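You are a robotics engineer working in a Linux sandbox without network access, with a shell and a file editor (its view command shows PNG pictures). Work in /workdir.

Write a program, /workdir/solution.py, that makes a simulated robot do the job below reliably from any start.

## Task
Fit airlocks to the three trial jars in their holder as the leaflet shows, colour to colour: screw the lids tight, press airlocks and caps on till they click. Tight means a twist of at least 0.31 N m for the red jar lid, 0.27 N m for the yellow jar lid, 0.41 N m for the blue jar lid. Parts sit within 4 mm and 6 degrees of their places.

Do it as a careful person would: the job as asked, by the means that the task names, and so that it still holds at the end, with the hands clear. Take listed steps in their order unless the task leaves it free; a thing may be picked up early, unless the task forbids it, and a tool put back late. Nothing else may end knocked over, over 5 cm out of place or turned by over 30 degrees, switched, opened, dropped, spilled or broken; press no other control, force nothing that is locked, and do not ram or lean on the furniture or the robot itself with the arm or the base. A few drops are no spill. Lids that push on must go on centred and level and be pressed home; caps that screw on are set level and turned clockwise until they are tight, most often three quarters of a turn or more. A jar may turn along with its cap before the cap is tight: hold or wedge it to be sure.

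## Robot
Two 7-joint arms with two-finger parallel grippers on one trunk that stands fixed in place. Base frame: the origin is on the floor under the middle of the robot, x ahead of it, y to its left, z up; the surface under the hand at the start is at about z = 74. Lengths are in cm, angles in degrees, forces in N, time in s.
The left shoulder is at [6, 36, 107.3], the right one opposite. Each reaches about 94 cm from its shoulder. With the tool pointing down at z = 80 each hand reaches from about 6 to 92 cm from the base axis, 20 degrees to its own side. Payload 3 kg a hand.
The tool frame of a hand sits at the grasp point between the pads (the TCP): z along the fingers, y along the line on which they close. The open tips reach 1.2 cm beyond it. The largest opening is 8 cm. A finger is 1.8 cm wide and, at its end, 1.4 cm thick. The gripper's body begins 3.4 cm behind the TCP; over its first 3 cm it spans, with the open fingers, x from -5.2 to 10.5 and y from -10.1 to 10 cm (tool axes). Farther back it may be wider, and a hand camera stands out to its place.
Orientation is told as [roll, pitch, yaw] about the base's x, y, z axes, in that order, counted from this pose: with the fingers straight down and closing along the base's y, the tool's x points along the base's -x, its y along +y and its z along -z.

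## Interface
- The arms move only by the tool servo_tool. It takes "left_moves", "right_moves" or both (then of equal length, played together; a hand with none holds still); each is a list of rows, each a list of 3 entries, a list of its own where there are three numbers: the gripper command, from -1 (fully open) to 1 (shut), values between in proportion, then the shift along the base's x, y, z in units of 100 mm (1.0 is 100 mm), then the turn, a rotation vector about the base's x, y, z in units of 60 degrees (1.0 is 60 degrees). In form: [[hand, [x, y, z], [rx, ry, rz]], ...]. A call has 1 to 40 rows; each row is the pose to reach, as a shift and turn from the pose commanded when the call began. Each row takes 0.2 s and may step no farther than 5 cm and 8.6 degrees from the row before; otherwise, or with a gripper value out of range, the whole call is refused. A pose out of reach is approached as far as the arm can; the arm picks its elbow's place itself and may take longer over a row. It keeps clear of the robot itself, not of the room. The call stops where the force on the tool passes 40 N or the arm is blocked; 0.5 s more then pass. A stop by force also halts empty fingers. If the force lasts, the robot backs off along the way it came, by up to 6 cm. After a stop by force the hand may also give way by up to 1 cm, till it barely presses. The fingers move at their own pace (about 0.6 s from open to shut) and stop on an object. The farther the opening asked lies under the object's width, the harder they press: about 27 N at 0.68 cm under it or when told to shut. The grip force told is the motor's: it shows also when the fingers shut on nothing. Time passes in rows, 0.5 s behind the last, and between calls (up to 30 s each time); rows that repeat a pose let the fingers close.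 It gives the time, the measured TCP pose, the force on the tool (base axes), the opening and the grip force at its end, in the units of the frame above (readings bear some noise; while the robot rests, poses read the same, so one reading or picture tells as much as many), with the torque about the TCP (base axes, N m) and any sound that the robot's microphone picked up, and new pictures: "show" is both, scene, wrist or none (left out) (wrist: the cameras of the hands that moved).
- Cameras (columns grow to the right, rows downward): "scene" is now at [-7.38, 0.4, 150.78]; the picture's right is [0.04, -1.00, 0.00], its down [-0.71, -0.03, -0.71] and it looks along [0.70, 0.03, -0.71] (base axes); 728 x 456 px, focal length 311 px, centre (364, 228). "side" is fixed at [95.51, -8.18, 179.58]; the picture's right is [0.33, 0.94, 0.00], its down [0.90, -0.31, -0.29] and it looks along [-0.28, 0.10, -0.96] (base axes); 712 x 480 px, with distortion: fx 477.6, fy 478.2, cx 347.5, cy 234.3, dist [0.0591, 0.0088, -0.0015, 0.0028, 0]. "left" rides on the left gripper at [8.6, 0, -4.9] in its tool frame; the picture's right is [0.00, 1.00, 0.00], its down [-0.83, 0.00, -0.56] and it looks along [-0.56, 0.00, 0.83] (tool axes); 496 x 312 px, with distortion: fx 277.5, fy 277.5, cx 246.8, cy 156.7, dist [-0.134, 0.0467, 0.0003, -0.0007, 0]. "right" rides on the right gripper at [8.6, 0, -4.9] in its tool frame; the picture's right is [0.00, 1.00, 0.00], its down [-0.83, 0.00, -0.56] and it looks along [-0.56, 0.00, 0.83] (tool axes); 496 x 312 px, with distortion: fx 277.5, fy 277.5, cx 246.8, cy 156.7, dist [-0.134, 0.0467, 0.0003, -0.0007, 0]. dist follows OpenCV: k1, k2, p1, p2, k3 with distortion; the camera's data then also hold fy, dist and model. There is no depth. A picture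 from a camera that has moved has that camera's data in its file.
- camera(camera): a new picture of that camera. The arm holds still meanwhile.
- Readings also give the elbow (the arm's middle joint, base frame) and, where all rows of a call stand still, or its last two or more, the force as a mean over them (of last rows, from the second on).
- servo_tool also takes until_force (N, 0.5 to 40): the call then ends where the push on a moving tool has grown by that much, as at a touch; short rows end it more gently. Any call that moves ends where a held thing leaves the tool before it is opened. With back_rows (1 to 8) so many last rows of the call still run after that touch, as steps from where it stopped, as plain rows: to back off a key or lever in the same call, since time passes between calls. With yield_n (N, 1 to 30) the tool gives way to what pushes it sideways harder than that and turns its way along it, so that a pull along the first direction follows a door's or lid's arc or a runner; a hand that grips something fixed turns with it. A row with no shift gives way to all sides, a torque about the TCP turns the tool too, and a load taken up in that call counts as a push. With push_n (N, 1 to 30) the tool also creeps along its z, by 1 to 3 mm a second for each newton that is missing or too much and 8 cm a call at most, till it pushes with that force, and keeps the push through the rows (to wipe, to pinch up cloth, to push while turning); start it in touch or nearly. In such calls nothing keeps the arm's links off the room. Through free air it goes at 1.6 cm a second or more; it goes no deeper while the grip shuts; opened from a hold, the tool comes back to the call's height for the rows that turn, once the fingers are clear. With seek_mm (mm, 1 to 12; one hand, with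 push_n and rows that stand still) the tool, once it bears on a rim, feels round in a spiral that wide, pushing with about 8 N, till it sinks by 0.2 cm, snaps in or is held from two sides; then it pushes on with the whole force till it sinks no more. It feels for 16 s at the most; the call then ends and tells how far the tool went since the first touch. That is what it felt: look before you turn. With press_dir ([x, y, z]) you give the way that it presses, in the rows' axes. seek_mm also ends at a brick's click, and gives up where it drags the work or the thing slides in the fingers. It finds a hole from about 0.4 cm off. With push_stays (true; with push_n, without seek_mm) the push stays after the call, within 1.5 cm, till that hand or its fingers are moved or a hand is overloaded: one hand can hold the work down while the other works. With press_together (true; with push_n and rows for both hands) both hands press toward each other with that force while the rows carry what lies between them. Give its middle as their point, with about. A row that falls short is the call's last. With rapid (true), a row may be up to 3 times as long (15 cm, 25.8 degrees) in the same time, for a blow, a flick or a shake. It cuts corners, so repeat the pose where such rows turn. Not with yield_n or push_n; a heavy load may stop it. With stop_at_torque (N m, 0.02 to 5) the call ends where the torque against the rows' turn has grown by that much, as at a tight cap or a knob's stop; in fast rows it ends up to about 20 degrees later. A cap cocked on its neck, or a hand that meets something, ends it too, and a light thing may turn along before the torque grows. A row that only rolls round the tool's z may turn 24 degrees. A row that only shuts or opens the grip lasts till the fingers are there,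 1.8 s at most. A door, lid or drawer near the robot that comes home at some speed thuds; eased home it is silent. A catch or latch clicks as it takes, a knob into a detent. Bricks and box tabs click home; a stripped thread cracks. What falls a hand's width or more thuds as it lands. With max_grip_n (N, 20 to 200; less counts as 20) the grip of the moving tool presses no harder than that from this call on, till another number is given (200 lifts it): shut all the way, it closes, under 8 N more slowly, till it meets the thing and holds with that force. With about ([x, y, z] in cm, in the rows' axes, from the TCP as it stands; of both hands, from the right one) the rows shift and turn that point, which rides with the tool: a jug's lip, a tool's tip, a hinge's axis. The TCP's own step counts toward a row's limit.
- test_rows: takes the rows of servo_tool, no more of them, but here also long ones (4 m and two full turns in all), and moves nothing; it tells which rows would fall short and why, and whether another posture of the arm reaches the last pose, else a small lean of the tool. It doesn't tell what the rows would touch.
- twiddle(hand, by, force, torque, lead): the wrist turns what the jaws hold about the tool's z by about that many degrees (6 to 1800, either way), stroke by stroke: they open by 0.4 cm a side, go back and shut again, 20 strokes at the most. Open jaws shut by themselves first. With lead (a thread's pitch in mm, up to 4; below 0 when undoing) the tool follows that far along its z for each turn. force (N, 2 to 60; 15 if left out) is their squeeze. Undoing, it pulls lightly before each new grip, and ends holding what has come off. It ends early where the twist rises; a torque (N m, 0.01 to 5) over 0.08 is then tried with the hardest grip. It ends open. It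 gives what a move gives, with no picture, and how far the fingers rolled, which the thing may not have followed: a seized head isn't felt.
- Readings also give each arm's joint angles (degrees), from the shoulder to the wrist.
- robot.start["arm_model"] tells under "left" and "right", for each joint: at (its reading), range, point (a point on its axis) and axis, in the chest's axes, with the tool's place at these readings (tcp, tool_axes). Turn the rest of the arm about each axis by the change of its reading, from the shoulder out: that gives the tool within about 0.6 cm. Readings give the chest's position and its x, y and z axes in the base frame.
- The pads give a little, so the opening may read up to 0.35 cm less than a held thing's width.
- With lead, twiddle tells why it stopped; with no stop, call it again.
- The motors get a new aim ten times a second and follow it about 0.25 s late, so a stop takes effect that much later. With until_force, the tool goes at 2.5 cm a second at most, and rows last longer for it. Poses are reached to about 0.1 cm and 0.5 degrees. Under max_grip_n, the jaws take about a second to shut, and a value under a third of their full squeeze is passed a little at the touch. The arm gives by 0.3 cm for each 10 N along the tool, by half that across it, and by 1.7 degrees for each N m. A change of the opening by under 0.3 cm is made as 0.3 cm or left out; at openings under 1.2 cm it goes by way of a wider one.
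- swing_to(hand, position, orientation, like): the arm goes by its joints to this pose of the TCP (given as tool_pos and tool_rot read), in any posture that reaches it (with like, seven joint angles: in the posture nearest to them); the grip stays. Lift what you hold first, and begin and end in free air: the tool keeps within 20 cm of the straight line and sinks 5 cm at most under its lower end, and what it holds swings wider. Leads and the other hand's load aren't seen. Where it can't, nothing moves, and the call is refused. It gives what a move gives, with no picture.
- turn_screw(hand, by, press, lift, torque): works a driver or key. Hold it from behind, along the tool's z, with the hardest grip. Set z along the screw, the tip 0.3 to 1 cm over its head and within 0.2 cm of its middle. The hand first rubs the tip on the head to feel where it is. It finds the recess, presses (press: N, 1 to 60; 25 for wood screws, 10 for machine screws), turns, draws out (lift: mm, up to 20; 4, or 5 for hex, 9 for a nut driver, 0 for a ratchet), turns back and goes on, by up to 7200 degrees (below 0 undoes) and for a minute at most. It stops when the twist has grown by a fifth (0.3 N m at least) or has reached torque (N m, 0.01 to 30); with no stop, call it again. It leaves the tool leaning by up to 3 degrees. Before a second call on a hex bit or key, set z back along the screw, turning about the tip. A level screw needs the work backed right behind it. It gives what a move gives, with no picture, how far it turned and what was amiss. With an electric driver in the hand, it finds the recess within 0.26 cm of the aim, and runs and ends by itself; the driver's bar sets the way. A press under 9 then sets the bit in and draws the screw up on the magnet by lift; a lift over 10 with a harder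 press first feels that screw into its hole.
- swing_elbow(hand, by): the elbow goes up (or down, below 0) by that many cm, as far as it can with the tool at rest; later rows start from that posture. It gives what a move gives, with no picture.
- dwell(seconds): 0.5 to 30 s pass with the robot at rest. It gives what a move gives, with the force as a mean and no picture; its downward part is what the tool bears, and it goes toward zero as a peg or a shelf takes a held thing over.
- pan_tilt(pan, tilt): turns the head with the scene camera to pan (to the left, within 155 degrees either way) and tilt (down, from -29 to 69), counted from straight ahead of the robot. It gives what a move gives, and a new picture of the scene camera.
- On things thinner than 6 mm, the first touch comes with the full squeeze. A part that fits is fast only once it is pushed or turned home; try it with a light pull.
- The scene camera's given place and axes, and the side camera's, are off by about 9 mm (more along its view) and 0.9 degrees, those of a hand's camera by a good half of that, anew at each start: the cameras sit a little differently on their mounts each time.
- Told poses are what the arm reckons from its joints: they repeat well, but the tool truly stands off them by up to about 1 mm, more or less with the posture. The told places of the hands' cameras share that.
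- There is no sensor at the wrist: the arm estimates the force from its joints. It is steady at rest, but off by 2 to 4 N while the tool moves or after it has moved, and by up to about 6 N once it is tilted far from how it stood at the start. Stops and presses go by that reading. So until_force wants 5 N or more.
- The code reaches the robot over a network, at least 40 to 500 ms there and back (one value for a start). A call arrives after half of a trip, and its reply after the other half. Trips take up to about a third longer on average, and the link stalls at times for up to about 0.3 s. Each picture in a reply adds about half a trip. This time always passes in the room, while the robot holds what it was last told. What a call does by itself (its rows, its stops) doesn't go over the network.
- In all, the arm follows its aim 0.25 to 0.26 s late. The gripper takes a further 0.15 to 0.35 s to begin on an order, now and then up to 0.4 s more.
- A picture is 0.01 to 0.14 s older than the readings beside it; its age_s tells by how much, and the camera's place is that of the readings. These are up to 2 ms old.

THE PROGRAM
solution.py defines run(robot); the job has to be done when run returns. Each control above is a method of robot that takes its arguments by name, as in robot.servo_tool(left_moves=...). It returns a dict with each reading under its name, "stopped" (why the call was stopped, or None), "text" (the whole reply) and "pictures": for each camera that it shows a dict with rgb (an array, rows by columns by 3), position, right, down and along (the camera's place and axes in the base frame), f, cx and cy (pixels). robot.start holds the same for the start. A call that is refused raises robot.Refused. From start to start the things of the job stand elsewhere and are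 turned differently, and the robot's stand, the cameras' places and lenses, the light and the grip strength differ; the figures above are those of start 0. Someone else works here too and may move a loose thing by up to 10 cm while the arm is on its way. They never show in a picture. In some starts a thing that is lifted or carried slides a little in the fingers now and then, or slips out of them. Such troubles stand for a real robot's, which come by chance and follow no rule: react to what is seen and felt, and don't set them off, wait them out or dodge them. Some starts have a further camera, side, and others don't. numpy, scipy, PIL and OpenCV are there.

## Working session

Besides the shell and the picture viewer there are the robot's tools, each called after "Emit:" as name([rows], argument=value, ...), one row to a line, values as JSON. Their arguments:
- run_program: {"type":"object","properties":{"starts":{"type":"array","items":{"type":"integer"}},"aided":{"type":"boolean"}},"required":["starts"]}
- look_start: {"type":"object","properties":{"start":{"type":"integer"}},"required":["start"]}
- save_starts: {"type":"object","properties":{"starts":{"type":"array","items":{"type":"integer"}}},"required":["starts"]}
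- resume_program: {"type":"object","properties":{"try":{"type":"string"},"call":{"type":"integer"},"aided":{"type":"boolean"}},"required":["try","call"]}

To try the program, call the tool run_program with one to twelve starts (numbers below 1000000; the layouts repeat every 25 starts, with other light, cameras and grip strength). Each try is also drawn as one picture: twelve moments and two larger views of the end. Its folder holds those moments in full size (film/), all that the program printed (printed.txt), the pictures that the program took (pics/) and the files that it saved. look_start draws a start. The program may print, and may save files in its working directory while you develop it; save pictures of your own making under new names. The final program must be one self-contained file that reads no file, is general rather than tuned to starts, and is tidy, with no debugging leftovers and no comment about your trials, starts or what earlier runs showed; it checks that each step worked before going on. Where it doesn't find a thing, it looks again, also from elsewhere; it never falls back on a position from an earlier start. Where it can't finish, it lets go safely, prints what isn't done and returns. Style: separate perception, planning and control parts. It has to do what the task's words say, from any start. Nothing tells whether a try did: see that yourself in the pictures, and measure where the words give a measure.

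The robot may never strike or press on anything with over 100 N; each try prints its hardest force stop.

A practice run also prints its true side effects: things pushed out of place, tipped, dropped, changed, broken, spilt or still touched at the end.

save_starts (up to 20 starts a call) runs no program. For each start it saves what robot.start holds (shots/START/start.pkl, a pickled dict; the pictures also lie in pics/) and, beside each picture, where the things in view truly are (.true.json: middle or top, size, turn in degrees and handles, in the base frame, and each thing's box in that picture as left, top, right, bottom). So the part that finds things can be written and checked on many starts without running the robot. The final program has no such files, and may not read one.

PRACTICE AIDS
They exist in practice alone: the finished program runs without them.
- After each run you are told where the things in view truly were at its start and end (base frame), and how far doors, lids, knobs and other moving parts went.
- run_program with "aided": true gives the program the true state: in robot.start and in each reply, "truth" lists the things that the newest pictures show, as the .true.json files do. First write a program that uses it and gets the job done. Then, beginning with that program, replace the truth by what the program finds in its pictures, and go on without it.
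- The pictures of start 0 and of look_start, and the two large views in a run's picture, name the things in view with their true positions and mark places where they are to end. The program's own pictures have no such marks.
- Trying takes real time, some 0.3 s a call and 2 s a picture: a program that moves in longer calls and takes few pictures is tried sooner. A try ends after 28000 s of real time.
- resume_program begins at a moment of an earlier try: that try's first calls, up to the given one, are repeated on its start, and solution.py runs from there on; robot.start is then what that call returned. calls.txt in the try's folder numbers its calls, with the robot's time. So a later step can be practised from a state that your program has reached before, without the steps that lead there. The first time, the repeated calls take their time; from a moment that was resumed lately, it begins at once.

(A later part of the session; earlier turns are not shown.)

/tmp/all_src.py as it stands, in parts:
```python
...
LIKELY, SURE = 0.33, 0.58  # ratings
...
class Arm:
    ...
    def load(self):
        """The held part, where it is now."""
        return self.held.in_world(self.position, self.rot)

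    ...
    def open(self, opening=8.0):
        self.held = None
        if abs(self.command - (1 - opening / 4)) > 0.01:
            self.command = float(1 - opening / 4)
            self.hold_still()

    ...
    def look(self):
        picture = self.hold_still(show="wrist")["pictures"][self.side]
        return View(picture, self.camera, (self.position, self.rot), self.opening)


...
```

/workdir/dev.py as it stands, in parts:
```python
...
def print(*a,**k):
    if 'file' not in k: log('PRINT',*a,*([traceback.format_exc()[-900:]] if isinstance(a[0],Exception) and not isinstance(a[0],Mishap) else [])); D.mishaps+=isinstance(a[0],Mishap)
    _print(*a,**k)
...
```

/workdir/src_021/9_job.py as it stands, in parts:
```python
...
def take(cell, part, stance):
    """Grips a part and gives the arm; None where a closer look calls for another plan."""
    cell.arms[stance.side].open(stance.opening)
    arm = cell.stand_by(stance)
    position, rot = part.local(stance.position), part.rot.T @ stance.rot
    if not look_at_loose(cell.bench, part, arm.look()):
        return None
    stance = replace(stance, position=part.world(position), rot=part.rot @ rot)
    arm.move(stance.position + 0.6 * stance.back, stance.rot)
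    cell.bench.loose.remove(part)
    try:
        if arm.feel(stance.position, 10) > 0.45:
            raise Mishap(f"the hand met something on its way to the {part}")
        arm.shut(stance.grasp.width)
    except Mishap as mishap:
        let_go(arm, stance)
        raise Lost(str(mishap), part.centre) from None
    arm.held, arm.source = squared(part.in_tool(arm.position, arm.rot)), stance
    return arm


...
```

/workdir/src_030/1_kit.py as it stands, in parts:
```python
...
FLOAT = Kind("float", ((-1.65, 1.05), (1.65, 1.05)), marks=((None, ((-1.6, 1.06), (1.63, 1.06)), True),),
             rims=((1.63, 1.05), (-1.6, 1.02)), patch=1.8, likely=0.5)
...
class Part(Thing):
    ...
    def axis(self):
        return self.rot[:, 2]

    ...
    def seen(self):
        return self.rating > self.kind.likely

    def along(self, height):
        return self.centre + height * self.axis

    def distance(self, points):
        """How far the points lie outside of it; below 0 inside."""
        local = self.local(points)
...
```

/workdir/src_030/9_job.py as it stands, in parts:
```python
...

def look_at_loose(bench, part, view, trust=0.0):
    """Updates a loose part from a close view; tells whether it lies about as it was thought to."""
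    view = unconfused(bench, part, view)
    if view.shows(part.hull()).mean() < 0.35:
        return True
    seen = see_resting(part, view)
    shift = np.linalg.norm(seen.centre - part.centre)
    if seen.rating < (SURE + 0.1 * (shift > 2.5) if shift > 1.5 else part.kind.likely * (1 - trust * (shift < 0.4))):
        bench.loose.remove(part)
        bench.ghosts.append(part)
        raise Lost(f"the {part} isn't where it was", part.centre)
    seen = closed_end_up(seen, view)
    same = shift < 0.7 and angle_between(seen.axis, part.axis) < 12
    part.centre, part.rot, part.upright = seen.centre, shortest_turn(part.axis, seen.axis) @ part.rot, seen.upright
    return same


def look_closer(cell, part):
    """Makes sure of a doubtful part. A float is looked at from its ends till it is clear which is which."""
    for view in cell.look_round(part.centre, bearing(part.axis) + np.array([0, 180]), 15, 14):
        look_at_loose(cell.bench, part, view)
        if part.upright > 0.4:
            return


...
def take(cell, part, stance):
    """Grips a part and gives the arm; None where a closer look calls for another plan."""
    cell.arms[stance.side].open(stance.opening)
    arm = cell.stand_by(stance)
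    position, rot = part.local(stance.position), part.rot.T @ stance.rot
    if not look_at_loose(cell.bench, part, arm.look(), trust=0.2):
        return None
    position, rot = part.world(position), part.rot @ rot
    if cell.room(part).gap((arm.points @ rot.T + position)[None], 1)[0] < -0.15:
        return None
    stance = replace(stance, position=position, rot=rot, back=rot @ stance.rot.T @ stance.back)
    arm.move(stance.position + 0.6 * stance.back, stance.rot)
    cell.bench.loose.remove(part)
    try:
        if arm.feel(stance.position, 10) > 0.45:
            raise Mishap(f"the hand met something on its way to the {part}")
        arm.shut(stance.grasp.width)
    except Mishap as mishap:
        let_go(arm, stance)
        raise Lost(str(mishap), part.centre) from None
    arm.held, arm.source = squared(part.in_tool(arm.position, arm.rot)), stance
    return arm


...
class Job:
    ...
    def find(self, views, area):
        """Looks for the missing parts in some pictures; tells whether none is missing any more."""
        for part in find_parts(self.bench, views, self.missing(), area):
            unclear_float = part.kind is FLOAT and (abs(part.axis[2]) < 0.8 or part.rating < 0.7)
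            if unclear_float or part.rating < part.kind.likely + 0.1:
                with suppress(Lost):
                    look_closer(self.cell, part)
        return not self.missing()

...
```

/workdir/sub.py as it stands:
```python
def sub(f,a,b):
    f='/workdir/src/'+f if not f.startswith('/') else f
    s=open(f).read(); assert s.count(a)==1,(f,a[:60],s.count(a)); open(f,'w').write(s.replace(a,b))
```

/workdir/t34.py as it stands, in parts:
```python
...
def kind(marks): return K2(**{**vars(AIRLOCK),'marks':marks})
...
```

```bash
cd /workdir && export OMP_NUM_THREADS=1 OPENBLAS_NUM_THREADS=1 && python - <<'E'
from sub import sub
sub('1_kit.py','''        return self.rating > self.kind.likely

''','''        return self.rating > self.kind.likely

    @property
    def doubtful(self):
        return self.rating < self.kind.likely + 0.1

''')
sub('9_job.py','''def look_at_loose(bench, part, view, trust=0.0):
    """Updates a loose part from a close view; tells whether it lies about as it was thought to."""
''','''def look_at_loose(bench, part, view, trusted=True):
    """Updates a loose part from a close view; tells whether it lies about as it was thought to.

    A poor sight does for a trusted part that is found right in its place.
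    """
''')
sub('9_job.py','''    if seen.rating < (SURE + 0.1 * (shift > 2.5) if shift > 1.5 else part.kind.likely * (1 - trust * (shift < 0.4))):
''','''    least = part.kind.likely * (0.7 if trusted and shift < 0.4 else 1)
    if seen.rating < (SURE + 0.1 * (shift > 2.5) if shift > 1.5 else least):
''')
sub('9_job.py','''        look_at_loose(cell.bench, part, view)
''','''        look_at_loose(cell.bench, part, view, trusted=not part.doubtful)
''')
sub('9_job.py','''arm.look(), trust=0.2):''','''arm.look()):''')
sub('9_job.py','''            unclear_float = part.kind is FLOAT and (abs(part.axis[2]) < 0.8 or part.rating < 0.7)
            if unclear_float or part.rating < part.kind.likely + 0.1:
''','''            if part.doubtful or part.kind is FLOAT and (abs(part.axis[2]) < 0.8 or part.rating < 0.7):
''')
E
./build.sh dev; for s in 256 270 277 267; do echo == $s; grep -n "PRINT\|REFUSED\|stopped\|END\|heard" runs/030_start$s/dev.txt | grep -v "heard.*\(snap\|click\)" | cut -c1-220; done; for s in 275 264 257 265 272; do echo == $s;  grep -n "PRINT\|REFUSED\|stopped\|END\|heard" runs/030_start$s/dev.txt | grep -v "heard.*\(snap\|click\)\|stack: done" | cut -c1-200; done
```

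```text
2278 solution.py
== 256
161:[305 696s w1804] REFUSED swing_to was refused: it found no way there; nothing moved {'position': array([ 56., -18.,  98.]), 'like': array([-18.,  -1.,  42., 138., -55.,  34., -52.])} right [-65.9, -25.2, 62.6, 146.0,
162:[305 696s w1805] REFUSED swing_to was refused: it found no way there; nothing moved {'position': array([ 57., -20., 103.]), 'like': array([-42., -13.,  52., 142., -86.,   3., -55.])} right [-65.9, -25.2, 62.6, 146.0,
183:[346 811s w2131] stopped servo_tool stopped in row 4 (right hand): the held thing left the tool; the commanded pose is now the measured one
184:[346 811s w2131] PRINT the yellow airlock slipped out of the right hand
193:[370 869s w2213] REFUSED swing_to was refused: it found no way there; nothing moved {'position': array([ 64.,   1., 102.]), 'like': array([  92.,   35.,  -56.,  117., -111.,   45., -202.])} left [55.4, 20.7, -22.7, 1
275:[523 1255s w2855] PRINT red stack: done
276:[523 1255s w2855] PRINT yellow stack: done
277:[523 1255s w2855] PRINT blue stack: done
278:[523 1255s w2855] END cpu 404 MB 328
== 270
95:[240 578s w1328] heard thud
96:[240 578s w1328] stopped swing_to stopped (left hand): the held thing left the tool; the commanded pose is now the measured one
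98:[240 578s w1328] PRINT the left arm's swing fell short: stopped (left hand): the held thing left the tool; the commanded pose is now the measured one
194:[469 1124s w2355] REFUSED swing_to was refused: it found no way there; nothing moved {'position': array([ 60.,  -9., 118.]), 'like': array([   1.,   26.,    7.,   85.,   65.,  112., -118.])} right [20.6, 9.1, -8.6, 9
209:[492 1173s w2445] REFUSED swing_to was refused: it found no way there; nothing moved {'position': array([ 59.,   1., 106.]), 'like': array([  99.,   20.,  -57.,  126., -121.,   50., -204.])} right [27.9, 11.6, -19.7,
210:[493 1178s w2455] REFUSED swing_to was refused: it found no way there; nothing moved {'position': array([ 59.,   1., 106.]), 'like': array([  99.,   20.,  -57.,  126., -121.,   50., -204.])} right [61.9, 15.6, -36.7,
293:[645 1496s w2991] PRINT red stack: done
294:[645 1496s w2991] PRINT yellow stack: done
295:[645 1496s w2991] PRINT blue stack: done
296:[645 1496s w2991] END cpu 391 MB 327
== 277
155:[298 630s w1563] PRINT the blue airlock isn't where it was
187:[369 818s w2026] stopped servo_tool stopped in row 4 (right hand): the held thing left the tool; the commanded pose is now the measured one
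188:[369 818s w2026] PRINT the blue airlock slipped out of the right hand
269:[516 1137s w2581] PRINT red stack: done
270:[516 1137s w2581] PRINT yellow stack: done
271:[516 1137s w2581] PRINT blue stack: done
272:[516 1137s w2581] END cpu 349 MB 328
== 267
66:[130 286s w818] REFUSED swing_to was refused: it found no way there; nothing moved {'position': array([55., 11., 94.]), 'like': array([  55.,    7.,  -25.,  137., -101.,   31.,   -6.])} left [45.4, 14.7, -46.3, 130.6,
145:[270 588s w1468] heard thud
146:[270 588s w1468] stopped swing_to stopped (right hand): the held thing left the tool; the commanded pose is now the measured one
147:[270 588s w1468] PRINT the yellow airlock slipped out of the right hand
153:[291 634s w1540] PRINT the yellow airlock isn't where it was
236:[447 1037s w2370] heard thud
237:[447 1037s w2370] stopped swing_to stopped (right hand): the held thing left the tool; the commanded pose is now the measured one
239:[447 1037s w2370] PRINT the blue cap slipped out of the right hand
266:[499 1149s w2550] PRINT red stack: done
267:[499 1149s w2550] PRINT yellow stack: done
268:[499 1149s w2550] PRINT blue stack: done
269:[499 1149s w2550] END cpu 351 MB 327
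== 275
183:[368 790s w1843] REFUSED swing_to was refused: it found no way there; nothing moved {'position': array([ 48.,  25., 102.]), 'like': array([ 63.,  30., -14.,  91.,  41.,  49., 102.])} right [-4.2, 
184:[368 790s w1844] REFUSED swing_to was refused: it found no way there; nothing moved {'position': array([ 75.,   8., 100.]), 'like': array([ 29.,  42.,   3.,  74.,   9.,  41., -36.])} right [-4.2, 
190:[385 834s w1915] REFUSED swing_to was refused: it found no way there; nothing moved {'position': array([ 65.,   6., 106.]), 'like': array([  96.,   40.,  -62.,  108., -111.,   35., -203.])} right 
191:[385 834s w1916] REFUSED swing_to was refused: it found no way there; nothing moved {'position': array([ 62.,  15., 105.]), 'like': array([  73.,   39.,  -27.,   83.,  -58.,   59., -163.])} right 
270:[526 1140s w2476] END cpu 361 MB 327
== 264
175:[340 790s w2248] REFUSED swing_to was refused: it found no way there; nothing moved {'position': array([ 48.,  20., 106.]), 'like': array([48., 24., -2., 91., 39., 64., 90.])} right [-18.3, 56.8, 
176:[340 790s w2249] REFUSED swing_to was refused: it found no way there; nothing moved {'position': array([ 74.,   4., 103.]), 'like': array([ 15.,  41.,  19.,  73.,   6.,  54., -47.])} right [-18.3,
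195:[377 873s w2401] REFUSED swing_to was refused: it found no way there; nothing moved {'position': array([ 65.,  -9., 106.]), 'like': array([  -1.,   48.,    9.,   72.,   67.,  114., -122.])} right 
196:[377 873s w2402] REFUSED swing_to was refused: it found no way there; nothing moved {'position': array([ 75., -16.,  99.]), 'like': array([  4.,  57.,   1.,  47.,  41., 103., -57.])} right [8.4, 6
197:[377 873s w2402] REFUSED swing_to was refused: it found no way there; nothing moved {'position': array([ 80., -20.,  99.]), 'like': array([  6.,  61.,  -3.,  35.,  27.,  97., -24.])} right [8.4, 6
262:[487 1124s w2789] END cpu 391 MB 328
== 257
256:[471 1051s w2627] END cpu 455 MB 327
== 265
38:[84 207s w745] REFUSED swing_to was refused: it found no way there; nothing moved {'position': array([65.,  1., 98.]), 'like': array([  19.,   57.,    5.,   46.,   28.,  109., -133.])} left [-21.7,
147:[281 545s w1404] REFUSED swing_to was refused: it found no way there; nothing moved {'position': array([ 65.,  -8., 114.]), 'like': array([  15.,   49.,   10.,   56.,   69.,  101., -107.])} left [
171:[322 649s w1735] REFUSED swing_to was refused: it found no way there; nothing moved {'position': array([62., 27., 98.]), 'like': array([ 53.,  51., -13.,  65.,  51.,  47.,  99.])} right [8.3, 62.9
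172:[322 649s w1736] REFUSED swing_to was refused: it found no way there; nothing moved {'position': array([75.,  8., 97.]), 'like': array([ 31.,  57.,  -5.,  48.,  25.,  70., -31.])} right [8.3, 62.9
173:[324 654s w1747] REFUSED swing_to was refused: it found no way there; nothing moved {'position': array([62., 27., 98.]), 'like': array([ 53.,  51., -13.,  65.,  51.,  47.,  99.])} right [29.6, 56.
261:[476 1006s w2410] END cpu 303 MB 327
== 272
129:[244 468s w1287] REFUSED swing_to was refused: it found no way there; nothing moved {'position': array([ 65.,  -9., 114.]), 'like': array([  -0.,   33.,    8.,   81.,   67.,  105., -118.])} right 
226:[406 836s w2093] END cpu 215 MB 328
```

```bash
cd /workdir && sed -n 86,106p runs/030_start270/dev.txt | cut -c1-190; echo; sed -n 138,160p runs/030_start267/dev.txt | cut -c1-190; echo ...; sed -n 230,246p runs/030_start267/dev.txt | cut -c1-190; echo; sed -n 172,192p runs/030_start256/dev.txt | cut -c1-190; echo;  sed -n 150,156p runs/030_start277/dev.txt | cut -c1-190; sed -n 178,196p runs/030_start277/dev.txt | cut -c1-190
```

```text
[225 550s w1289]   roll 290 [59.77  1.08 87.09] q7 -184.1 [ 0.   -0.15  0.22]
[227 553s w1293]   MOVE off [-0.06 -0.02 -0.45] let_go [-0.6  1.2 -1.6]
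[228 554s w1295]  fitted v61+0 yellow lid r0.85 at [59.74  0.9  86.59] t0.0 moved [ 0.1  -0.15 -0.01]
[228 554s w1296]  base v61 yellow/2 r0.86 [59.75  0.9 ] moved [ 0.1  -0.15]
[228 554s w1296] PLAN 0.8s red lid -> red left cost 0.17 open 7.1 w5.5 off [0.   0.   0.45] slant 0 lean 0
[229 556s w1299]  way 0.3s free 3.0 n2
[234 568s w1313]  rest v62 red lid r0.93 at [62.74 34.26 75.94] t0.0 moved [ 0.05  0.03 -0.  ] 0
[236 572s w1317]   feel 10 short 0.05 [62.75 34.3  76.42] F [-0.7  1.8  1.5] None
[237 573s w1319]   shut 5.40/5.50 F35.4
[240 578s w1328] heard thud
[240 578s w1328] stopped swing_to stopped (left hand): the held thing left the tool; the commanded pose is now the measured one
[240 578s w1328] swing posture differs [ 26.  17.  -0. 117.  -0.  47. 105.] [34.7, 16.7, -24.8, 120.1, 8.7, 46.2, 90.6]
[240 578s w1328] PRINT the left arm's swing fell short: stopped (left hand): the held thing left the tool; the commanded pose is now the measured one
[282 655s w1430]  fitted v63+17 red jar r0.69 at [59.71 10.51 81.41] t0.4 moved [0.14 0.06 0.01]
[282 655s w1433]  review red lid r0.20 at [59.08 10.36 86.6 ] t0.0
[282 655s w1433]  fitted v63+17 yellow lid r0.93 at [59.76  0.93 86.58] t0.0 moved [ 0.04  0.06 -0.02]
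[282 655s w1436]  review yellow airlock r0.27 at [58.76 -1.06 88.89] t104.9
[282 655s w1437]  fitted v63+17 blue lid r0.91 at [59.83 -8.5  86.57] t0.1 moved [ 0.02  0.05 -0.03]
[282 655s w1440]  review blue airlock r0.27 at [58.27 -7.66 88.85] t75.0
[282 655s w1492] find_parts 42s v63..80 10/10 
      red cap r0.91 at [43.87 19.96 74.6 ] t0.0 

[258 535s w1296]  fitted v45+0 red airlock r0.56 at [59.59 10.59 89.61] t0.1 moved [-0.05  0.04  0.01]
[258 535s w1297]  base v45 red/3 r0.63 [59.63 10.53] moved [-0.   -0.01]
[258 535s w1402] PLAN 86.0s yellow airlock -> None right cost 2.30 open 7.7 w6.1 off [1.8  0.   0.85] slant 90 lean 23
[263 575s w1441]  rest v46 yellow airlock r0.89 at [ 68.14 -27.32  76.66] t90.0 moved [0.13 0.01 0.  ] 0
[265 578s w1445]   feel 10 short 0.06 [ 68.79 -26.39  78.33] F [ 0.1  1.3 -0.9] None
[266 580s w1448]   shut 5.97/6.10 F21.9
[268 582s w1453]  held v47 yellow airlock r0.84 at [ 68.11 -27.35  79.64] t90.1 moved [-0.01 -0.   -0.02] 0.2 w5.97
[270 588s w1468] heard thud
[270 588s w1468] stopped swing_to stopped (right hand): the held thing left the tool; the commanded pose is now the measured one
[270 588s w1468] PRINT the yellow airlock slipped out of the right hand
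[285 618s w1514] find_parts 2s v48..51 1/1 
      yellow airlock r0.85 at [62.11 27.91 76.65] t90.0
[285 618s w1519] PLAN 1.7s yellow airlock -> yellow left cost 0.37 open 4.9 w3.3 off [0.  0.  2.4] slant 50 lean 40
[286 623s w1524]  way 0.2s free 3.0 n2
[291 634s w1540]  rest v52 yellow airlock r0.00 at [62.12 27.91 76.65] t90.0 moved [0.01 0.   0.  ] 0
[291 634s w1540] PRINT the yellow airlock isn't where it was
[301 660s w1579] find_parts 2s v53..56 1/1 
      yellow airlock r0.78 at [66.36 22.45 76.65] t90.0
[301 660s w1583] PLAN 1.6s yellow airlock -> yellow left cost 0.91 open 4.9 w3.3 off [0.6 0.  2.4] slant 50 lean 41
[305 671s w1596]  rest v57 yellow airlock r0.78 at [66.36 22.59 76.65] t90.0 moved [0.   0.15 0.  ] 1
[307 675s w1600]   feel 10 short 0.09 [64.1  23.29 77.24] F [-0.1  3.2 -2.8] None
[308 677s w1603]   shut 3.21/3.30 F21.7
[313 687s w1628]  held v58 yellow airlock r0.68 at [60.02  0.95 93.92] t0.1 moved [ 0.   -0.01  0.02] 0.1 w3.19
...
[437 1016s w2341]  fitted v78+0 red cap r0.90 at [59.71 10.51 93.2 ] t0.1 moved [ 0.11 -0.08  0.  ]
[437 1016s w2341]  base v78 red/5 r0.46 [59.62 10.48] moved [ 0.02 -0.1 ]
[437 1016s w2342] PLAN 0.8s blue cap -> blue right cost 0.09 open 5.5 w3.9 off [0.  0.  0.8] slant 0 lean 0
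[441 1026s w2353]  rest v79 blue cap r0.87 at [ 59.53 -24.94  75.61] t0.0 moved [-0.03  0.02 -0.  ] 0
[443 1030s w2356]   feel 10 short 0.09 [ 59.57 -25.    76.46] F [ 1.7  1.1 -0.4] None
[444 1031s w2358]   shut 3.81/3.90 F21.8
[447 1037s w2370] heard thud
[447 1037s w2370] stopped swing_to stopped (right hand): the held thing left the tool; the commanded pose is now the measured one
[447 1037s w2370] swing posture differs [ 27.  15.  -0. 113.   0.  52. -26.] [-22.7, 10.5, 38.2, 122.2, -7.3, 50.3, -157.6]
[447 1037s w2370] PRINT the blue cap slipped out of the right hand
[457 1064s w2402] find_parts 1s v80..83 1/1 
      blue cap r0.84 at [ 60.31 -21.6   75.6 ] t0.0
[457 1064s w2403] PLAN 1.1s blue cap -> blue right cost 0.49 open 5.5 w3.9 off [0.  0.  0.8] slant 0 lean 0
[461 1074s w2413]  rest v84 blue cap r0.85 at [ 60.38 -21.49  75.6 ] t0.0 moved [ 0.07  0.11 -0.  ] 0
[463 1078s w2417]   feel 10 short 0.03 [ 60.39 -21.48  76.37] F [-0.7  1.8  1.2] None
[464 1079s w2420]   shut 3.83/3.90 F22.0
[469 1087s w2435]  held v85 blue cap r0.80 at [59.9  -8.68 96.67] t1.0 moved [-0.04 -0.02 -0.08] 0.6 w3.83

[325 765s w2061]   feel 10 short 0.15 [ 91.52 -33.23  76.29] F [-1.  -0.7  1.1] None
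[326 767s w2063]   shut 6.31/6.50 F28.8
[328 770s w2068]  held v54 yellow airlock r0.84 at [ 91.53 -34.29  78.62] t90.5 moved [ 0.02 -0.01  0.  ] 0.5 w6.31
[332 783s w2089]   feel 6 short 0.61 [61.81 28.04 77.34] F [-1.9  0.1 -1.1] yellow airlock r0.84 at [62.89 28.08 76.76] t90.6
[334 786s w2097] PLAN 2.3s yellow airlock -> yellow right cost 0.33 open 4.9 w3.3 off [0.  0.  2.4] slant 40 lean 50
[339 797s w2110]  rest v55 yellow airlock r0.76 at [63.09 27.31 76.65] t90.0 moved [ 0.2  -0.77  0.  ] 6
[339 797s w2112] PLAN 2.3s yellow airlock -> yellow right cost 0.28 open 4.9 w3.3 off [0.  0.  2.4] slant 40 lean 50
[341 802s w2118]  rest v56 yellow airlock r0.68 at [63.09 27.29 76.65] t90.0 moved [-0.01 -0.02  0.  ] 0
[343 806s w2122]   feel 10 short 0.09 [60.7  27.13 76.69] F [-0.6 -0.8  0.7] None
[344 807s w2124]   shut 3.19/3.30 F29.0
[345 808s w2127]  way 0.5s free 3.0 n2
[346 811s w2131] stopped servo_tool stopped in row 4 (right hand): the held thing left the tool; the commanded pose is now the measured one
[346 811s w2131] PRINT the yellow airlock slipped out of the right hand
[358 837s w2166] find_parts 2s v57..60 1/1 
      yellow airlock r0.71 at [63.01 23.69 76.46] t91.3
[358 837s w2172] PLAN 2.6s yellow airlock -> yellow left cost 1.38 open 4.9 w3.3 off [0.6 0.  2.4] slant 90 lean 1
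[359 843s w2177]  way 0.2s free 3.0 n2
[364 855s w2192]  rest v61 yellow airlock r0.89 at [62.76 23.75 76.77] t91.2 moved [-0.25  0.06  0.31] 0
[366 859s w2196]   feel 10 short 0.07 [64.42 21.91 77.32] F [0.6 0.8 3.7] None
[367 861s w2198]   shut 3.15/3.30 F28.8
[368 862s w2202]  way 0.7s free 2.5 n2

[291 611s w1520]  fitted v49+0 red airlock r0.62 at [64.86 10.47 89.6 ] t0.0 moved [-0.02 -0.01  0.  ]
[291 611s w1521]  base v49 red/3 r0.51 [64.9  10.51] moved [0.02 0.02]
[291 611s w1541] PLAN 6.2s blue airlock -> None right cost 1.05 open 4.9 w3.3 off [ 0.3  0.  -0.8] slant 110 lean 8
[294 623s w1553]  way 0.1s free 2.9 n2
[298 630s w1563]  rest v50 blue airlock r0.67 at [82.54 -5.19 76.69] t105.6 moved [ 0.12  2.65 -0.  ] 1
[298 630s w1563] PRINT the blue airlock isn't where it was
[309 655s w1608] find_parts 3s v51..54 1/1 
[350 778s w1952]   feel 10 short 0.09 [82.1  -5.27 77.32] F [ 0.   1.  -0.4] None
[351 779s w1955]   shut 3.19/3.30 F29.1
[353 781s w1960]  held v61 blue airlock r0.52 at [82.72 -5.19 79.53] t104.5 moved [ 0.02 -0.    0.02] 0.0 w3.19
[357 796s w1992]   feel 6 short 0.70 [ 49.89 -26.94  76.54] F [-1.   0.6  0.1] blue airlock r0.52 at [ 49.12 -26.94  75.85] t89.7
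[359 798s w2001] PLAN 2.5s blue airlock -> blue right cost 0.81 open 4.9 w3.3 off [0.  0.  2.4] slant 60 lean 30
[364 809s w2013]  rest v62 blue airlock r0.83 at [ 49.13 -27.01  75.65] t90.0 moved [ 0.02 -0.07 -0.  ] 0
[366 812s w2017]   feel 10 short 0.09 [ 46.79 -26.97  75.6 ] F [1.4 0.2 0.5] None
[367 814s w2019]   shut 3.17/3.30 F29.1
[368 815s w2023]  way 0.4s free 3.0 n2
[369 818s w2026] stopped servo_tool stopped in row 4 (right hand): the held thing left the tool; the commanded pose is now the measured one
[369 818s w2026] PRINT the blue airlock slipped out of the right hand
[378 842s w2058] find_parts 2s v63..66 1/1 
      blue airlock r0.87 at [ 52.35 -36.03  75.65] t90.0
[378 842s w2062] PLAN 2.3s blue airlock -> blue right cost 0.28 open 4.9 w3.3 off [0.  0.  2.4] slant 50 lean 40
[382 852s w2073]  rest v67 blue airlock r0.78 at [ 52.36 -36.09  75.65] t90.0 moved [ 0.01 -0.05  0.  ] 0
[384 855s w2078]   feel 10 short 0.08 [ 53.89 -37.86  75.6 ] F [-0.9 -0.3 -0.9] None
[385 856s w2080]   shut 3.21/3.30 F28.6
[390 867s w2100]  held v68 blue airlock r0.80 at [64.78 -8.58 93.86] t0.6 moved [0.09 0.06 0.06] 0.3 w3.21
[390 867s w2100]  base v68 blue/2 r0.92 [64.82 -8.59] moved [-0.01 -0.07]
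```

```bash
cd /workdir && cat src/7_control.py src/8_cell.py
```

```text
# ======================================================================== control: one arm

class Mishap(Exception):
    """A step did not go as planned; the message tells what was seen or felt."""


class Lost(Mishap):
    """A part isn't where it was; it is likely to lie near the given place."""

    def __init__(self, message, place):
        super().__init__(message)
        self.place = place


class Link:
    """The robot's controls, its latest readings and whether it has heard a click."""

    def __init__(self, robot):
        self.robot, self.reading, self.clicked = robot, robot.start, False

    def call(self, control, **arguments):
        try:
            reply = getattr(self.robot, control)(**arguments)
        except self.robot.Refused as refusal:
            raise Mishap(f"{control} was refused: {refusal}") from None
        self.reading = {**self.reading, **reply}
        self.clicked |= any(sound in str(reply.get("heard")) for sound in ("click", "snap"))
        return reply


def paced(length):
    """The shares of a way, so many full rows long, at which its rows end. They shorten toward the end."""
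    shares, left = [], length
    while left > 0.33:
        left -= min(1, 0.18 + 0.45 * left)
        shares.append(1 - left / length)
    return shares + [1.0]


class Arm:
    """Moves one hand. Every move is reckoned from the measured pose."""

    def __init__(self, link, side):
        self.link, self.side = link, side
        self.kinematics = Kinematics(link.robot.start, side)
        self.camera = Camera()
        self.command = -1.0
        self.held = None  # the part between the fingers, in the tool's frame
        self.width = 0.0  # of that part, as the jaws found it
        self.source = None  # the stance at which it was taken

    def read(self, name):
        return np.array(self.link.reading[f"{self.side}_{name}"], float)

    @property
    def position(self):
        return self.read("tool_pos")

    @property
    def rot(self):
        return Rot.from_euler("xyz", self.read("tool_rot"), degrees=True).as_matrix() @ TOOL_DOWN

    @property
    def joints(self):
        return np.radians(self.read("joint angles"))

    @property
    def opening(self):
        return float(self.read("grip_width"))

    @property
    def load(self):
        """The held part, where it is now."""
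        return self.held.in_world(self.position, self.rot)

    @property
    def points(self):
        """Points on the outside of the hand and of what it holds, in the tool's frame."""
        return np.vstack([PALM_POINTS, finger_points(self.opening)] + ([self.held.hull()] if self.held else []))

    @property
    def grasp(self):
        axes = frame_along(self.held.axis)
        return Grasp(-self.held.centre @ axes, axes.T, self.width)

    def play(self, shifts, spins, **options):
        rows = [[self.command, (shift / 10).tolist(), (spin / 60).tolist()] for shift, spin in zip(shifts, spins)]
        reply = self.link.call("servo_tool", **{f"{self.side}_moves": rows}, **options)
        self.check_load()
        return reply

    def check_load(self):
        if self.held and self.opening < min(self.width - 1.5, self.width / 2):
            part, self.held = self.held, None
            raise Lost(f"the {part} slipped out of the {self.side} hand", self.position)

    def move(self, position, rot=None, **options):
        """Goes along a straight line through free air."""
        shift = position - self.position
        spin = np.zeros(3) if rot is None else Rot.from_matrix(rot @ self.rot.T).as_rotvec(degrees=True)
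        shares = paced(max(np.linalg.norm(shift) / 4.5, np.linalg.norm(spin) / 8))
        reply = self.play(np.outer(shares, shift), np.outer(shares, spin), **options)
        if np.linalg.norm(self.position - position) > 1.5 or "force" in str(reply["stopped"]):
            raise Mishap(f"the {self.side} hand fell short: {reply['stopped']}")

    def feel(self, position, force, step=0.5):
        """Creeps toward a point till the push has grown by a force; gives how far it stopped short."""
        shift = position - self.position
        shares = np.linspace(0, 1, int(np.clip(np.linalg.norm(shift) / step, 0, 39)) + 2)[1:]
        reply = self.play(np.outer(shares, shift), np.outer(shares, np.zeros(3)), until_force=force)
        short = position - self.position
        if not reply["stopped"] and np.linalg.norm(short) > 0.25:  # it still pushes, if with less than that force
            self.play(-short[None], np.zeros((1, 3)))
        return float(np.linalg.norm(short))

    def roll(self, degrees, **options):
        """Turns the tool about its own z."""
        shares = np.linspace(0, 1, int(abs(degrees) / 20) + 2)[1:]
        self.play(np.outer(shares, np.zeros(3)), np.outer(shares, degrees * self.rot[:, 2]), **options)

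    def swing(self, joints, splits=3):
        """Goes to a posture by the joints; where that is refused, by halves, and the shortest ways by rows."""
        (position,), (rot,) = self.kinematics.forward(joints)[:2]
        with warnings.catch_warnings(action="ignore"):
            orientation = Rot.from_matrix(rot @ TOOL_DOWN).as_euler("xyz", degrees=True)
        try:
            reply = self.link.call("swing_to", hand=self.side, position=position.tolist(),
                                   orientation=orientation.tolist(), like=np.degrees(joints).tolist())
        except Mishap:
            if not splits:
                return self.move(position, rot)
            self.swing((self.joints + joints) / 2, splits - 1)
            return self.swing(joints, splits - 1)
        self.check_load()
        if np.linalg.norm(self.position - position) > 2:
            raise Mishap(f"the {self.side} arm's swing fell short: {reply['stopped']}")

    def hold_still(self, **options):
        return self.play(np.zeros((1, 3)), np.zeros((1, 3)), **options)

    def open(self, opening=8.0):
        self.held = None
        if abs(self.command - (1 - opening / 4)) > 0.01:
            self.command = float(1 - opening / 4)
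            self.hold_still()

    def shut(self, width):
        """Closes the jaws, which are to stop on something of about that width."""
        self.command = 1.0
        stopped = self.hold_still()["stopped"]
        self.width = self.opening
        if stopped or not -0.65 < self.width - width < 0.45:
            raise Mishap(f"the {self.side} jaws stopped at {self.width:.2f} cm instead of {width:.2f} cm")

    def look(self):
        picture = self.hold_still(show="wrist")["pictures"][self.side]
        return View(picture, self.camera, (self.position, self.rot), self.opening)


# ======================================================================== control: getting about and looking

# Views of the right hand, mirrored for the left: target in the holder's frame, heading, lean, distance.
OVERVIEW = (((0, 0, 1.8), -60, -10, 29), ((0, 0, 1.8), 0, -15, 30), ((15, -6, -2), 0, 3, 35),
            ((0, 0, 1.8), 70, 10, 31), ((0, 0, 1.8), 150, -25, 31), ((14, -30, -2), 170, -28, 34),
            ((18, -24, -2), 65, 8, 35), ((20, -27, -2), 0, 0, 36), ((-3, -28, -2), 0, -10, 36))


class Cell:
    """The two arms at the bench."""

    def __init__(self, robot):
        self.link = Link(robot)
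        self.arms = {side: Arm(self.link, side) for side in SIDES}
        self.models = {side: arm.kinematics for side, arm in self.arms.items()}
        self.head = Camera()
        self.bench = None

    def room(self, but=None, arms=()):
        if not self.bench:
            return UnseenRoom()
        return Room(self.bench, [part for part in self.bench.parts if part is not but], arms)

    def swing_over(self, arm, end):
        """Rises and swings to over a pose. The way is planned anew wherever the arm takes another posture."""
        room = self.room(arms=[(other.kinematics, other.joints) for other in self.arms.values() if other is not arm])
        for _ in range(4):
            stops, free = plan_way(arm.kinematics, room, (arm.position, arm.rot, arm.joints), end, arm.points)
            if free < 0.5:
                break
            rise = arm.kinematics.forward(stops[0])[0][0, 2] - arm.position[2]
            if rise > 0.7:
                arm.move(arm.position + rise * UP)
            for here, there in pairwise(stops):
                if np.abs(arm.joints - here).max() > 0.25:
                    break
                arm.swing(there)
            else:
                return
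        raise Mishap(f"no clear way for the {arm.side} hand to {end[0].round()}")

    def travel(self, arm, position, rot, joints=None):
        """Rises, swings across and comes down to a pose."""
        if joints is None:
            (joints,), (strain,) = arm.kinematics.solve(position, rot)
            if np.isinf(strain):
                raise Mishap(f"the {arm.side} hand can't reach {position.round()}")
        near = np.linalg.norm(position - arm.position) < 2.5 and np.abs(joints - arm.joints).max() < 0.3
        if not near:
            self.swing_over(arm, (position, rot, joints))
        if near or np.linalg.norm(position - arm.position) > 0.3:
            arm.move(position, rot)

    def park(self, arm):
        if np.linalg.norm(arm.position - PARKING[arm.side]) > 3:
            self.travel(arm, PARKING[arm.side], tool_axes(0))

    def alone(self, side):
        """An arm, once the other one is out of its way."""
        for other in self.arms.values():
            if other.side != side:
                self.park(other)
        return self.arms[side]

    def stand_by(self, stance):
        """Takes the stance's arm to where its way in begins."""
        arm = self.alone(stance.side)
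        self.travel(arm, stance.position + stance.back, stance.rot, stance.joints)
        return arm

    def spot_holder(self):
        """The holder, roughly, from the head's camera."""
        for arm in self.arms.values():
            self.park(arm)
        for pan, tilt in ((0, 45), (0, 36), (20, 42), (-20, 42)):
            view = View(self.link.call("pan_tilt", pan=pan, tilt=tilt)["pictures"]["scene"], self.head)
            holder = find_fixture([view], "wood", HOLDER_SIZE, TABLE + MAT_SIZE[2] + HOLDER_SIZE[2] / 2,
                                  grid(np.arange(35, 95), np.arange(-45, 45)), upright_rots(-90, 90, 10), 8)
            if holder and holder.rating > LIKELY:
                return holder
        raise Mishap("the holder isn't to be seen")

    def overview(self, holder, aside):
        """Pictures of the whole bench from both hands, their headings turned aside by some degrees."""
        views = []
        for side, sign in SIDES.items():
            arm = self.alone(side)
            arm.open()
            for target, heading, lean, distance in OVERVIEW:
                rot = holder.rot @ tool_axes(aside - sign * heading, lean)
                with suppress(Mishap):
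                    self.travel(arm, viewing_pose(holder.world(np.multiply(target, [1, -sign, 1])), rot, distance), rot)
                    views.append(arm.look())
        return views

    def look_round(self, target, headings=(0, 90, 180, 270), lean=-8, distance=27):
        """Yields pictures of a spot from several sides, with the hand that is nearer to it as far as that will do."""
        arms = sorted(self.arms.values(), key=lambda arm: np.linalg.norm(arm.position - target))
        for heading in headings:
            stances = (plan_look({arm.side: arm.kinematics}, self.room(), target, heading, lean, distance)
                       for arm in arms)
            stance = next(filter(None, stances), None)
            if stance:
                with suppress(Mishap):
                    arm = self.stand_by(stance)
                    arm.open()
                    yield arm.look()

    def survey(self, aside=0):
        """Finds the fixtures and checks the stacks; forgets the loose parts. Gives the pictures."""
        holder = self.bench.holder if self.bench and not aside else self.spot_holder()
        views = self.overview(holder, aside)
        if len(views) < len(OVERVIEW):
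            raise Mishap("too few pictures of the bench could be taken")
        if self.bench:
            self.bench.loose = []
            follow_holder(self.bench, holder, views)
            for colour in COLOURS:
                review_stack(self.bench, colour, views)
        else:
            calibrate(holder, views)
            self.bench = find_fixtures(views, holder) if holder.rating > SURE else None
        if not self.bench:
            raise Mishap("the holder, the mat, the rack and the leaflet weren't all made out")
        return views
```

```bash
cd /workdir && ls runs/029_start236 runs/029_start236/pics | head -30; ls shots/11 shots/11/pics; python3 -c "
import json,glob
for f in glob.glob('shots/11/pics/*scene*.true.json'):
    for t in json.load(open(f)) if isinstance(json.load(open(f)),list) else json.load(open(f)).get('things',[]): print(t)
" | cut -c1-260; cat src/5_room.py
```

```text
runs/029_start236:
calls.txt
dev.txt
film
film.png
log.pkl
pics
printed.txt
solution.py

runs/029_start236/pics:
000_left.json
000_left.png
000_right.json
000_right.png
000_scene.json
000_scene.png
000_side.json
000_side.png
003_scene.json
003_scene.png
005_left.json
005_left.png
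008_left.json
008_left.png
011_left.json
011_left.png
013_left.json
013_left.png
016_left.json
shots/11:
pics
start.pkl

shots/11/pics:
000_left.json
000_left.png
000_left.true.json
000_right.json
000_right.png
000_right.true.json
000_scene.json
000_scene.png
000_scene.true.json
000_side.json
000_side.png
000_side.true.json
{'name': 'red trial jar', 'centre': [73.2, -1.1, 80.4], 'size': [5.6, 5.6, 10.8], 'yaw': -51.0, 'tilt': 0, 'foot_top_z': [75.0, 85.8], 'box': [373, 179, 389, 210]}
{'name': 'white float', 'centre': [64.5, -23.0, 76.6], 'size': [2.1, 2.1, 3.3], 'yaw': -90.0, 'tilt': 0, 'foot_top_z': [75.0, 78.3], 'box': [439, 217, 447, 227]}
{'name': 'yellow trial jar', 'centre': [76.4, 28.6, 80.4], 'size': [5.6, 5.6, 10.8], 'yaw': -106.0, 'tilt': 0, 'foot_top_z': [75.0, 85.8], 'box': [292, 172, 310, 202]}
{'name': 'white float', 'centre': [64.5, -29.0, 76.6], 'size': [2.1, 2.1, 3.3], 'yaw': -90.0, 'tilt': 0, 'foot_top_z': [75.0, 78.3], 'box': [456, 217, 465, 228]}
{'name': 'blue trial jar', 'centre': [72.6, 12.5, 80.4], 'size': [5.6, 5.6, 10.8], 'yaw': 140.0, 'tilt': 0, 'foot_top_z': [75.0, 85.8], 'box': [334, 179, 351, 210]}
{'name': 'white float', 'centre': [64.4, -32.9, 76.6], 'size': [2.1, 2.1, 3.3], 'yaw': 127.0, 'tilt': 0, 'foot_top_z': [75.0, 78.3], 'box': [468, 218, 476, 229]}
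{'name': 'red jar lid', 'centre': [63.5, 25.0, 75.9], 'size': [5.5, 5.5, 1.9], 'yaw': -90.0, 'tilt': 0, 'foot_top_z': [75.0, 76.9], 'box': [298, 214, 314, 228]}
{'name': 'red airlock', 'centre': [81.0, -28.5, 75.6], 'size': [3.3, 3.3, 7.8], 'yaw': 94.0, 'tilt': 90, 'foot_top_z': [73.4, 77.9], 'box': [448, 184, 457, 201]}
{'name': 'red airlock cap', 'centre': [69.3, -10.2, 75.6], 'size': [3.9, 3.9, 1.2], 'yaw': -166.0, 'tilt': 0, 'foot_top_z': [75.0, 76.2], 'box': [400, 208, 411, 217]}
{'name': 'yellow jar lid', 'centre': [63.5, 16.0, 75.9], 'size': [5.5, 5.5, 1.9], 'yaw': -90.0, 'tilt': 0, 'foot_top_z': [75.0, 76.9], 'box': [323, 215, 339, 229]}
{'name': 'yellow airlock', 'centre': [94.0, -23.5, 76.0], 'size': [3.3, 3.3, 7.8], 'yaw': -68.0, 'tilt': 90, 'foot_top_z': [73.6, 78.3]}
{'name': 'yellow airlock cap', 'centre': [59.5, -34.7, 75.6], 'size': [3.9, 3.9, 1.2], 'yaw': 174.0, 'tilt': 0, 'foot_top_z': [75.0, 76.2], 'box': [473, 231, 486, 242]}
{'name': 'blue jar lid', 'centre': [52.5, 29.0, 75.8], 'size': [5.5, 5.5, 1.9], 'yaw': 57.0, 'tilt': 18, 'foot_top_z': [73.7, 77.8], 'box': [279, 236, 296, 253]}
{'name': 'blue airlock', 'centre': [71.8, -17.7, 76.7], 'size': [3.3, 3.3, 7.8], 'yaw': 77.0, 'tilt': 90, 'foot_top_z': [74.4, 78.9], 'box': [421, 197, 431, 215]}
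{'name': 'blue airlock cap', 'centre': [42.6, -14.2, 74.6], 'size': [3.9, 3.9, 1.2], 'yaw': 98.0, 'tilt': 0, 'foot_top_z': [74.0, 75.2], 'box': [415, 271, 428, 284]}
{'name': 'jar holder', 'centre': [59.0, -4.0, 76.8], 'size': [29.0, 10.4, 3.6], 'yaw': -90.0, 'tilt': 0, 'foot_top_z': [75.0, 78.6], 'box': [343, 215, 434, 248]}


# ======================================================================== planning: the arms and the room

LINK_RADIUS = 5.8


class Kinematics:
    """Forward and inverse kinematics of one arm, for many poses at once."""

    def __init__(self, start, side):
        model = start["arm_model"][side]
        chest = np.array(start["chest position"], float)
        axes = np.array(start["chest axes"], float).T
        self.zero = np.radians(model["at"])
        self.low, self.high = np.radians(model["range"]).T
        self.points = np.array(model["point"]) @ axes.T + chest
        self.axes = unit(np.array(model["axis"]) @ axes.T)
        self.tcp = axes @ model["tcp"] + chest
        self.tool = orthonormal(axes @ np.array(model["tool_axes"]).T)
        self.cross = [np.cross(np.eye(3), a) for a in self.axes]
        self.bulge = 1 if side == "right" else -1
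        self.wound = self.low[6] + 0.25 if self.axes[6] @ self.tool[:, 2] > 0 else self.high[6] - 0.25  # to screw from

    def forward(self, q):
        """TCP, tool axes, and each joint's point and axis for joint angles q (n x 7)."""
        change = np.atleast_2d(q) - self.zero
        rot = np.tile(np.eye(3), (len(change), 1, 1))
        shift = np.zeros((len(change), 3))
        points, axes = [], []
        for k, (point, axis, cross) in enumerate(zip(self.points, self.axes, self.cross)):
            points.append(rot @ point + shift)
            axes.append(rot @ axis)
            angle = change[:, k, None, None]
            rot = rot @ (np.eye(3) + np.sin(angle) * cross + (1 - np.cos(angle)) * (cross @ cross))
            shift = points[-1] - rot @ point
        return rot @ self.tcp + shift, rot @ self.tool, np.stack(points, 1), np.stack(axes, 1)

    def links(self, q):
        """The middles of balls of LINK_RADIUS that fill the wrist and the forearm."""
        tcp, tool, points, axes = self.forward(q)
        wrist, bulge, forearm = points[:, 5], 7 * self.bulge * axes[:, 5], -axes[:, 4]
        forearm = forearm * np.sign(np.sum(forearm * (points[:, 3] - wrist), 1, keepdims=True))
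        head = tcp - 22 * tool[..., 2]
        return np.stack([head, (head + wrist) / 2, wrist, wrist + bulge, wrist + bulge + 7 * forearm,
                         wrist + bulge / 2 + 14 * forearm, wrist + 21 * forearm, wrist + 28 * forearm], 1)

    def margin(self, q):
        """Degrees left to the nearest joint stop."""
        return np.degrees(np.minimum(q - self.low, self.high - q).min(-1))

    def strain(self, q):
        """How awkward a posture is: joints near their stops, the elbow swung far out or folded, the wrist straight."""
        room = np.degrees(np.minimum(q - self.low, self.high - q))
        return ((np.clip(1 - room / 35, 0, None) ** 2).sum(-1) + 0.12 * q[..., 2] ** 2
                + ramp(np.degrees(q[..., 3]), 138, 165) + ramp(np.degrees(q[..., 5]), 30, 0) ** 2)

    def track(self, q, pos, rot, steps=30, relax=True):
        """Joint angles near q that reach the poses, and whether they do."""
        q = np.array(q, float)
        for step in range(steps + 1):
            tcp, tool, points, axes = self.forward(q)
            error = np.c_[(pos - tcp) / 30, Rot.from_matrix(rot @ tool.transpose(0, 2, 1)).as_rotvec()]
            if step == steps:
                break
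            jac = np.concatenate([np.cross(axes, tcp[:, None] - points) / 30, axes], 2)
            inverse = jac @ np.linalg.inv(jac.transpose(0, 2, 1) @ jac + 2e-3 * np.eye(6))
            move = (inverse @ error[..., None])[..., 0]
            if relax and step < steps - 5:
                zone = np.radians(35)
                ease = np.clip(1 - (q - self.low) / zone, 0, None) - np.clip(1 - (self.high - q) / zone, 0, None)
                ease[:, 2] -= 0.08 * q[:, 2]
                ease[:, 5] += ramp(np.degrees(q[:, 5]), 30, 0)
                move += 0.6 * (ease - (inverse @ (jac.transpose(0, 2, 1) @ ease[..., None]))[..., 0])
            move *= np.minimum(1, 0.5 / (np.abs(move).max(1, keepdims=True) + 1e-9))
            q = np.clip(q + move, self.low + 0.02, self.high - 0.02)
        return q, (np.linalg.norm(error[:, :3], axis=1) < 0.005) & (np.linalg.norm(error[:, 3:], axis=1) < 0.01)

    def solve(self, pos, rot):
        """The easiest posture for each pose, and its strain (infinite where out of reach)."""
        pos, rot = np.reshape(pos, (-1, 3)), np.reshape(rot, (-1, 3, 3))
        seeds = np.radians([[20, 30, 0, 95, 0, 55, roll] for roll in (-160, -45, 70)])
        n = len(pos)
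        q, reached = self.track(np.repeat(seeds, n, 0), np.tile(pos, (3, 1)), np.tile(rot, (3, 1, 1)))
        strain = np.where(reached, self.strain(q), np.inf).reshape(3, n)
        best = strain.argmin(0)
        return q.reshape(3, n, 7)[best, np.arange(n)], strain[best, np.arange(n)]


def surface(boxes, step):
    """Points on the outside of some boxes."""
    clouds = []
    for low, high in boxes:
        cloud = grid(*(np.linspace(a, b, int(np.ceil((b - a) / step)) + 1) for a, b in zip(low, high)))
        clouds.append(cloud[np.any(np.isclose(cloud, low) | np.isclose(cloud, high), 1)])
    return np.concatenate(clouds)


PALM_POINTS, FINGER_POINTS = surface(PALM, 1.8), surface(FINGER, 0.75)


def finger_points(openings):
    one = FINGER_POINTS + np.multiply.outer(openings, Y)[..., None, :] / 2
    return np.concatenate([one, one * [1, -1, 1]], -2)


def box_distance(thing, size, points):
    x, y, z = np.moveaxis(np.abs(thing.local(points)) - size / 2, -1, 0)
    outside = np.sqrt(np.maximum(x, 0) ** 2 + np.maximum(y, 0) ** 2 + np.maximum(z, 0) ** 2)
    return outside + np.minimum(np.maximum(np.maximum(x, y), z), 0)


def link_distance(middle, points):
    return np.linalg.norm(points - middle, axis=-1) - LINK_RADIUS


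class Room:
    """What a hand has to keep clear of: the bench's fixtures, the given parts and arms (kinematics, joints)."""

    def __init__(self, bench, parts, arms=()):
        self.bench, blocks = bench, list(bench.blocks)
        self.solids = [(part.hull(), part.distance) for part in parts]
        for kinematics, joints in arms:
            (position,), (rot,) = kinematics.forward(joints)[:2]
            blocks += [(Thing(None, position + rot @ (low + high) / 2, rot), high - low) for low, high in PALM]
            self.solids += [(corners(middle - LINK_RADIUS, middle + LINK_RADIUS), partial(link_distance, middle))
                            for middle in kinematics.links(joints)[0]]
        for thing, size in blocks:
            self.solids.append((thing.world(corners(-size / 2, size / 2)), partial(box_distance, thing, size)))

    def height(self, points):
        """Of the lowest point of each set, over the table and the mat."""
        height = points[..., 2] - TABLE
        low = height < MAT_SIZE[2] + 3
        height -= MAT_SIZE[2] * ~low
        height[low] = np.minimum(height[low], box_distance(self.bench.mat, MAT_SIZE, points[low]))
        return height.min(-1)

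    def leaflet_distance(self, points):
        """The leaflet counts as solid from its face back to the wall."""
        leaflet = self.bench.leaflet
        local, ahead = leaflet.local(points), (points - leaflet.centre) @ unit(leaflet.rot[:, 0] * [1, 1, 0])
        sheet = np.maximum(-local[..., 0], np.abs(local[..., 1]) - LEAFLET_SIZE[1] / 2)
        top = leaflet.world(LEAFLET_SIZE * UP / 2)[2]
        return np.minimum(np.maximum(sheet, points[..., 2] - top) - LEAFLET_SIZE[0], WALL_BEHIND_LEAFLET - ahead)

    def distance(self, points, most):
        """From each set of points to the nearest thing that stands on the table, up to a limit."""
        near, spread = np.minimum(self.leaflet_distance(points), most), np.moveaxis(points, -1, 0).copy()
        low, high = spread.min((1, 2)), spread.max((1, 2))
        for hull, distance in self.solids:
            first, last = hull.min(0) - most, hull.max(0) + most
            if np.all((first < high) & (last > low)):
                close = np.all((spread > first[:, None, None]) & (spread < last[:, None, None]), 0)
                near[close] = np.minimum(near[close], distance(points[close]))
        return near.min(-1)

    def gap(self, points, most):
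        return np.minimum(self.distance(points, most), self.height(points))

    def hand_room(self, positions, rots, openings, most=1.5):
        """How much room the hand has at each pose; below 0 it touches something."""
        fingers, palm = (placed(points, positions, rots) for points in (finger_points(openings), PALM_POINTS))
        room = np.where(self.height(fingers) < 0.1, -np.inf, self.height(palm) - 0.25)
        rest = room > 0
        if rest.any():
            near = np.minimum(self.distance(fingers[rest], most), self.distance(palm[rest], most + 0.3) - 0.3)
            room[rest] = np.minimum(room[rest], near)
        return room

    def link_room(self, kinematics, q, most=3.0):
        return self.gap(kinematics.links(q), most + LINK_RADIUS) - LINK_RADIUS


class UnseenRoom(Room):
    """The room before the first look: all that is lower than a finished stack counts as taken."""

    def __init__(self):
        pass

    def gap(self, points, most):
        return points[..., 2].min(-1) - (TABLE + 18)
```

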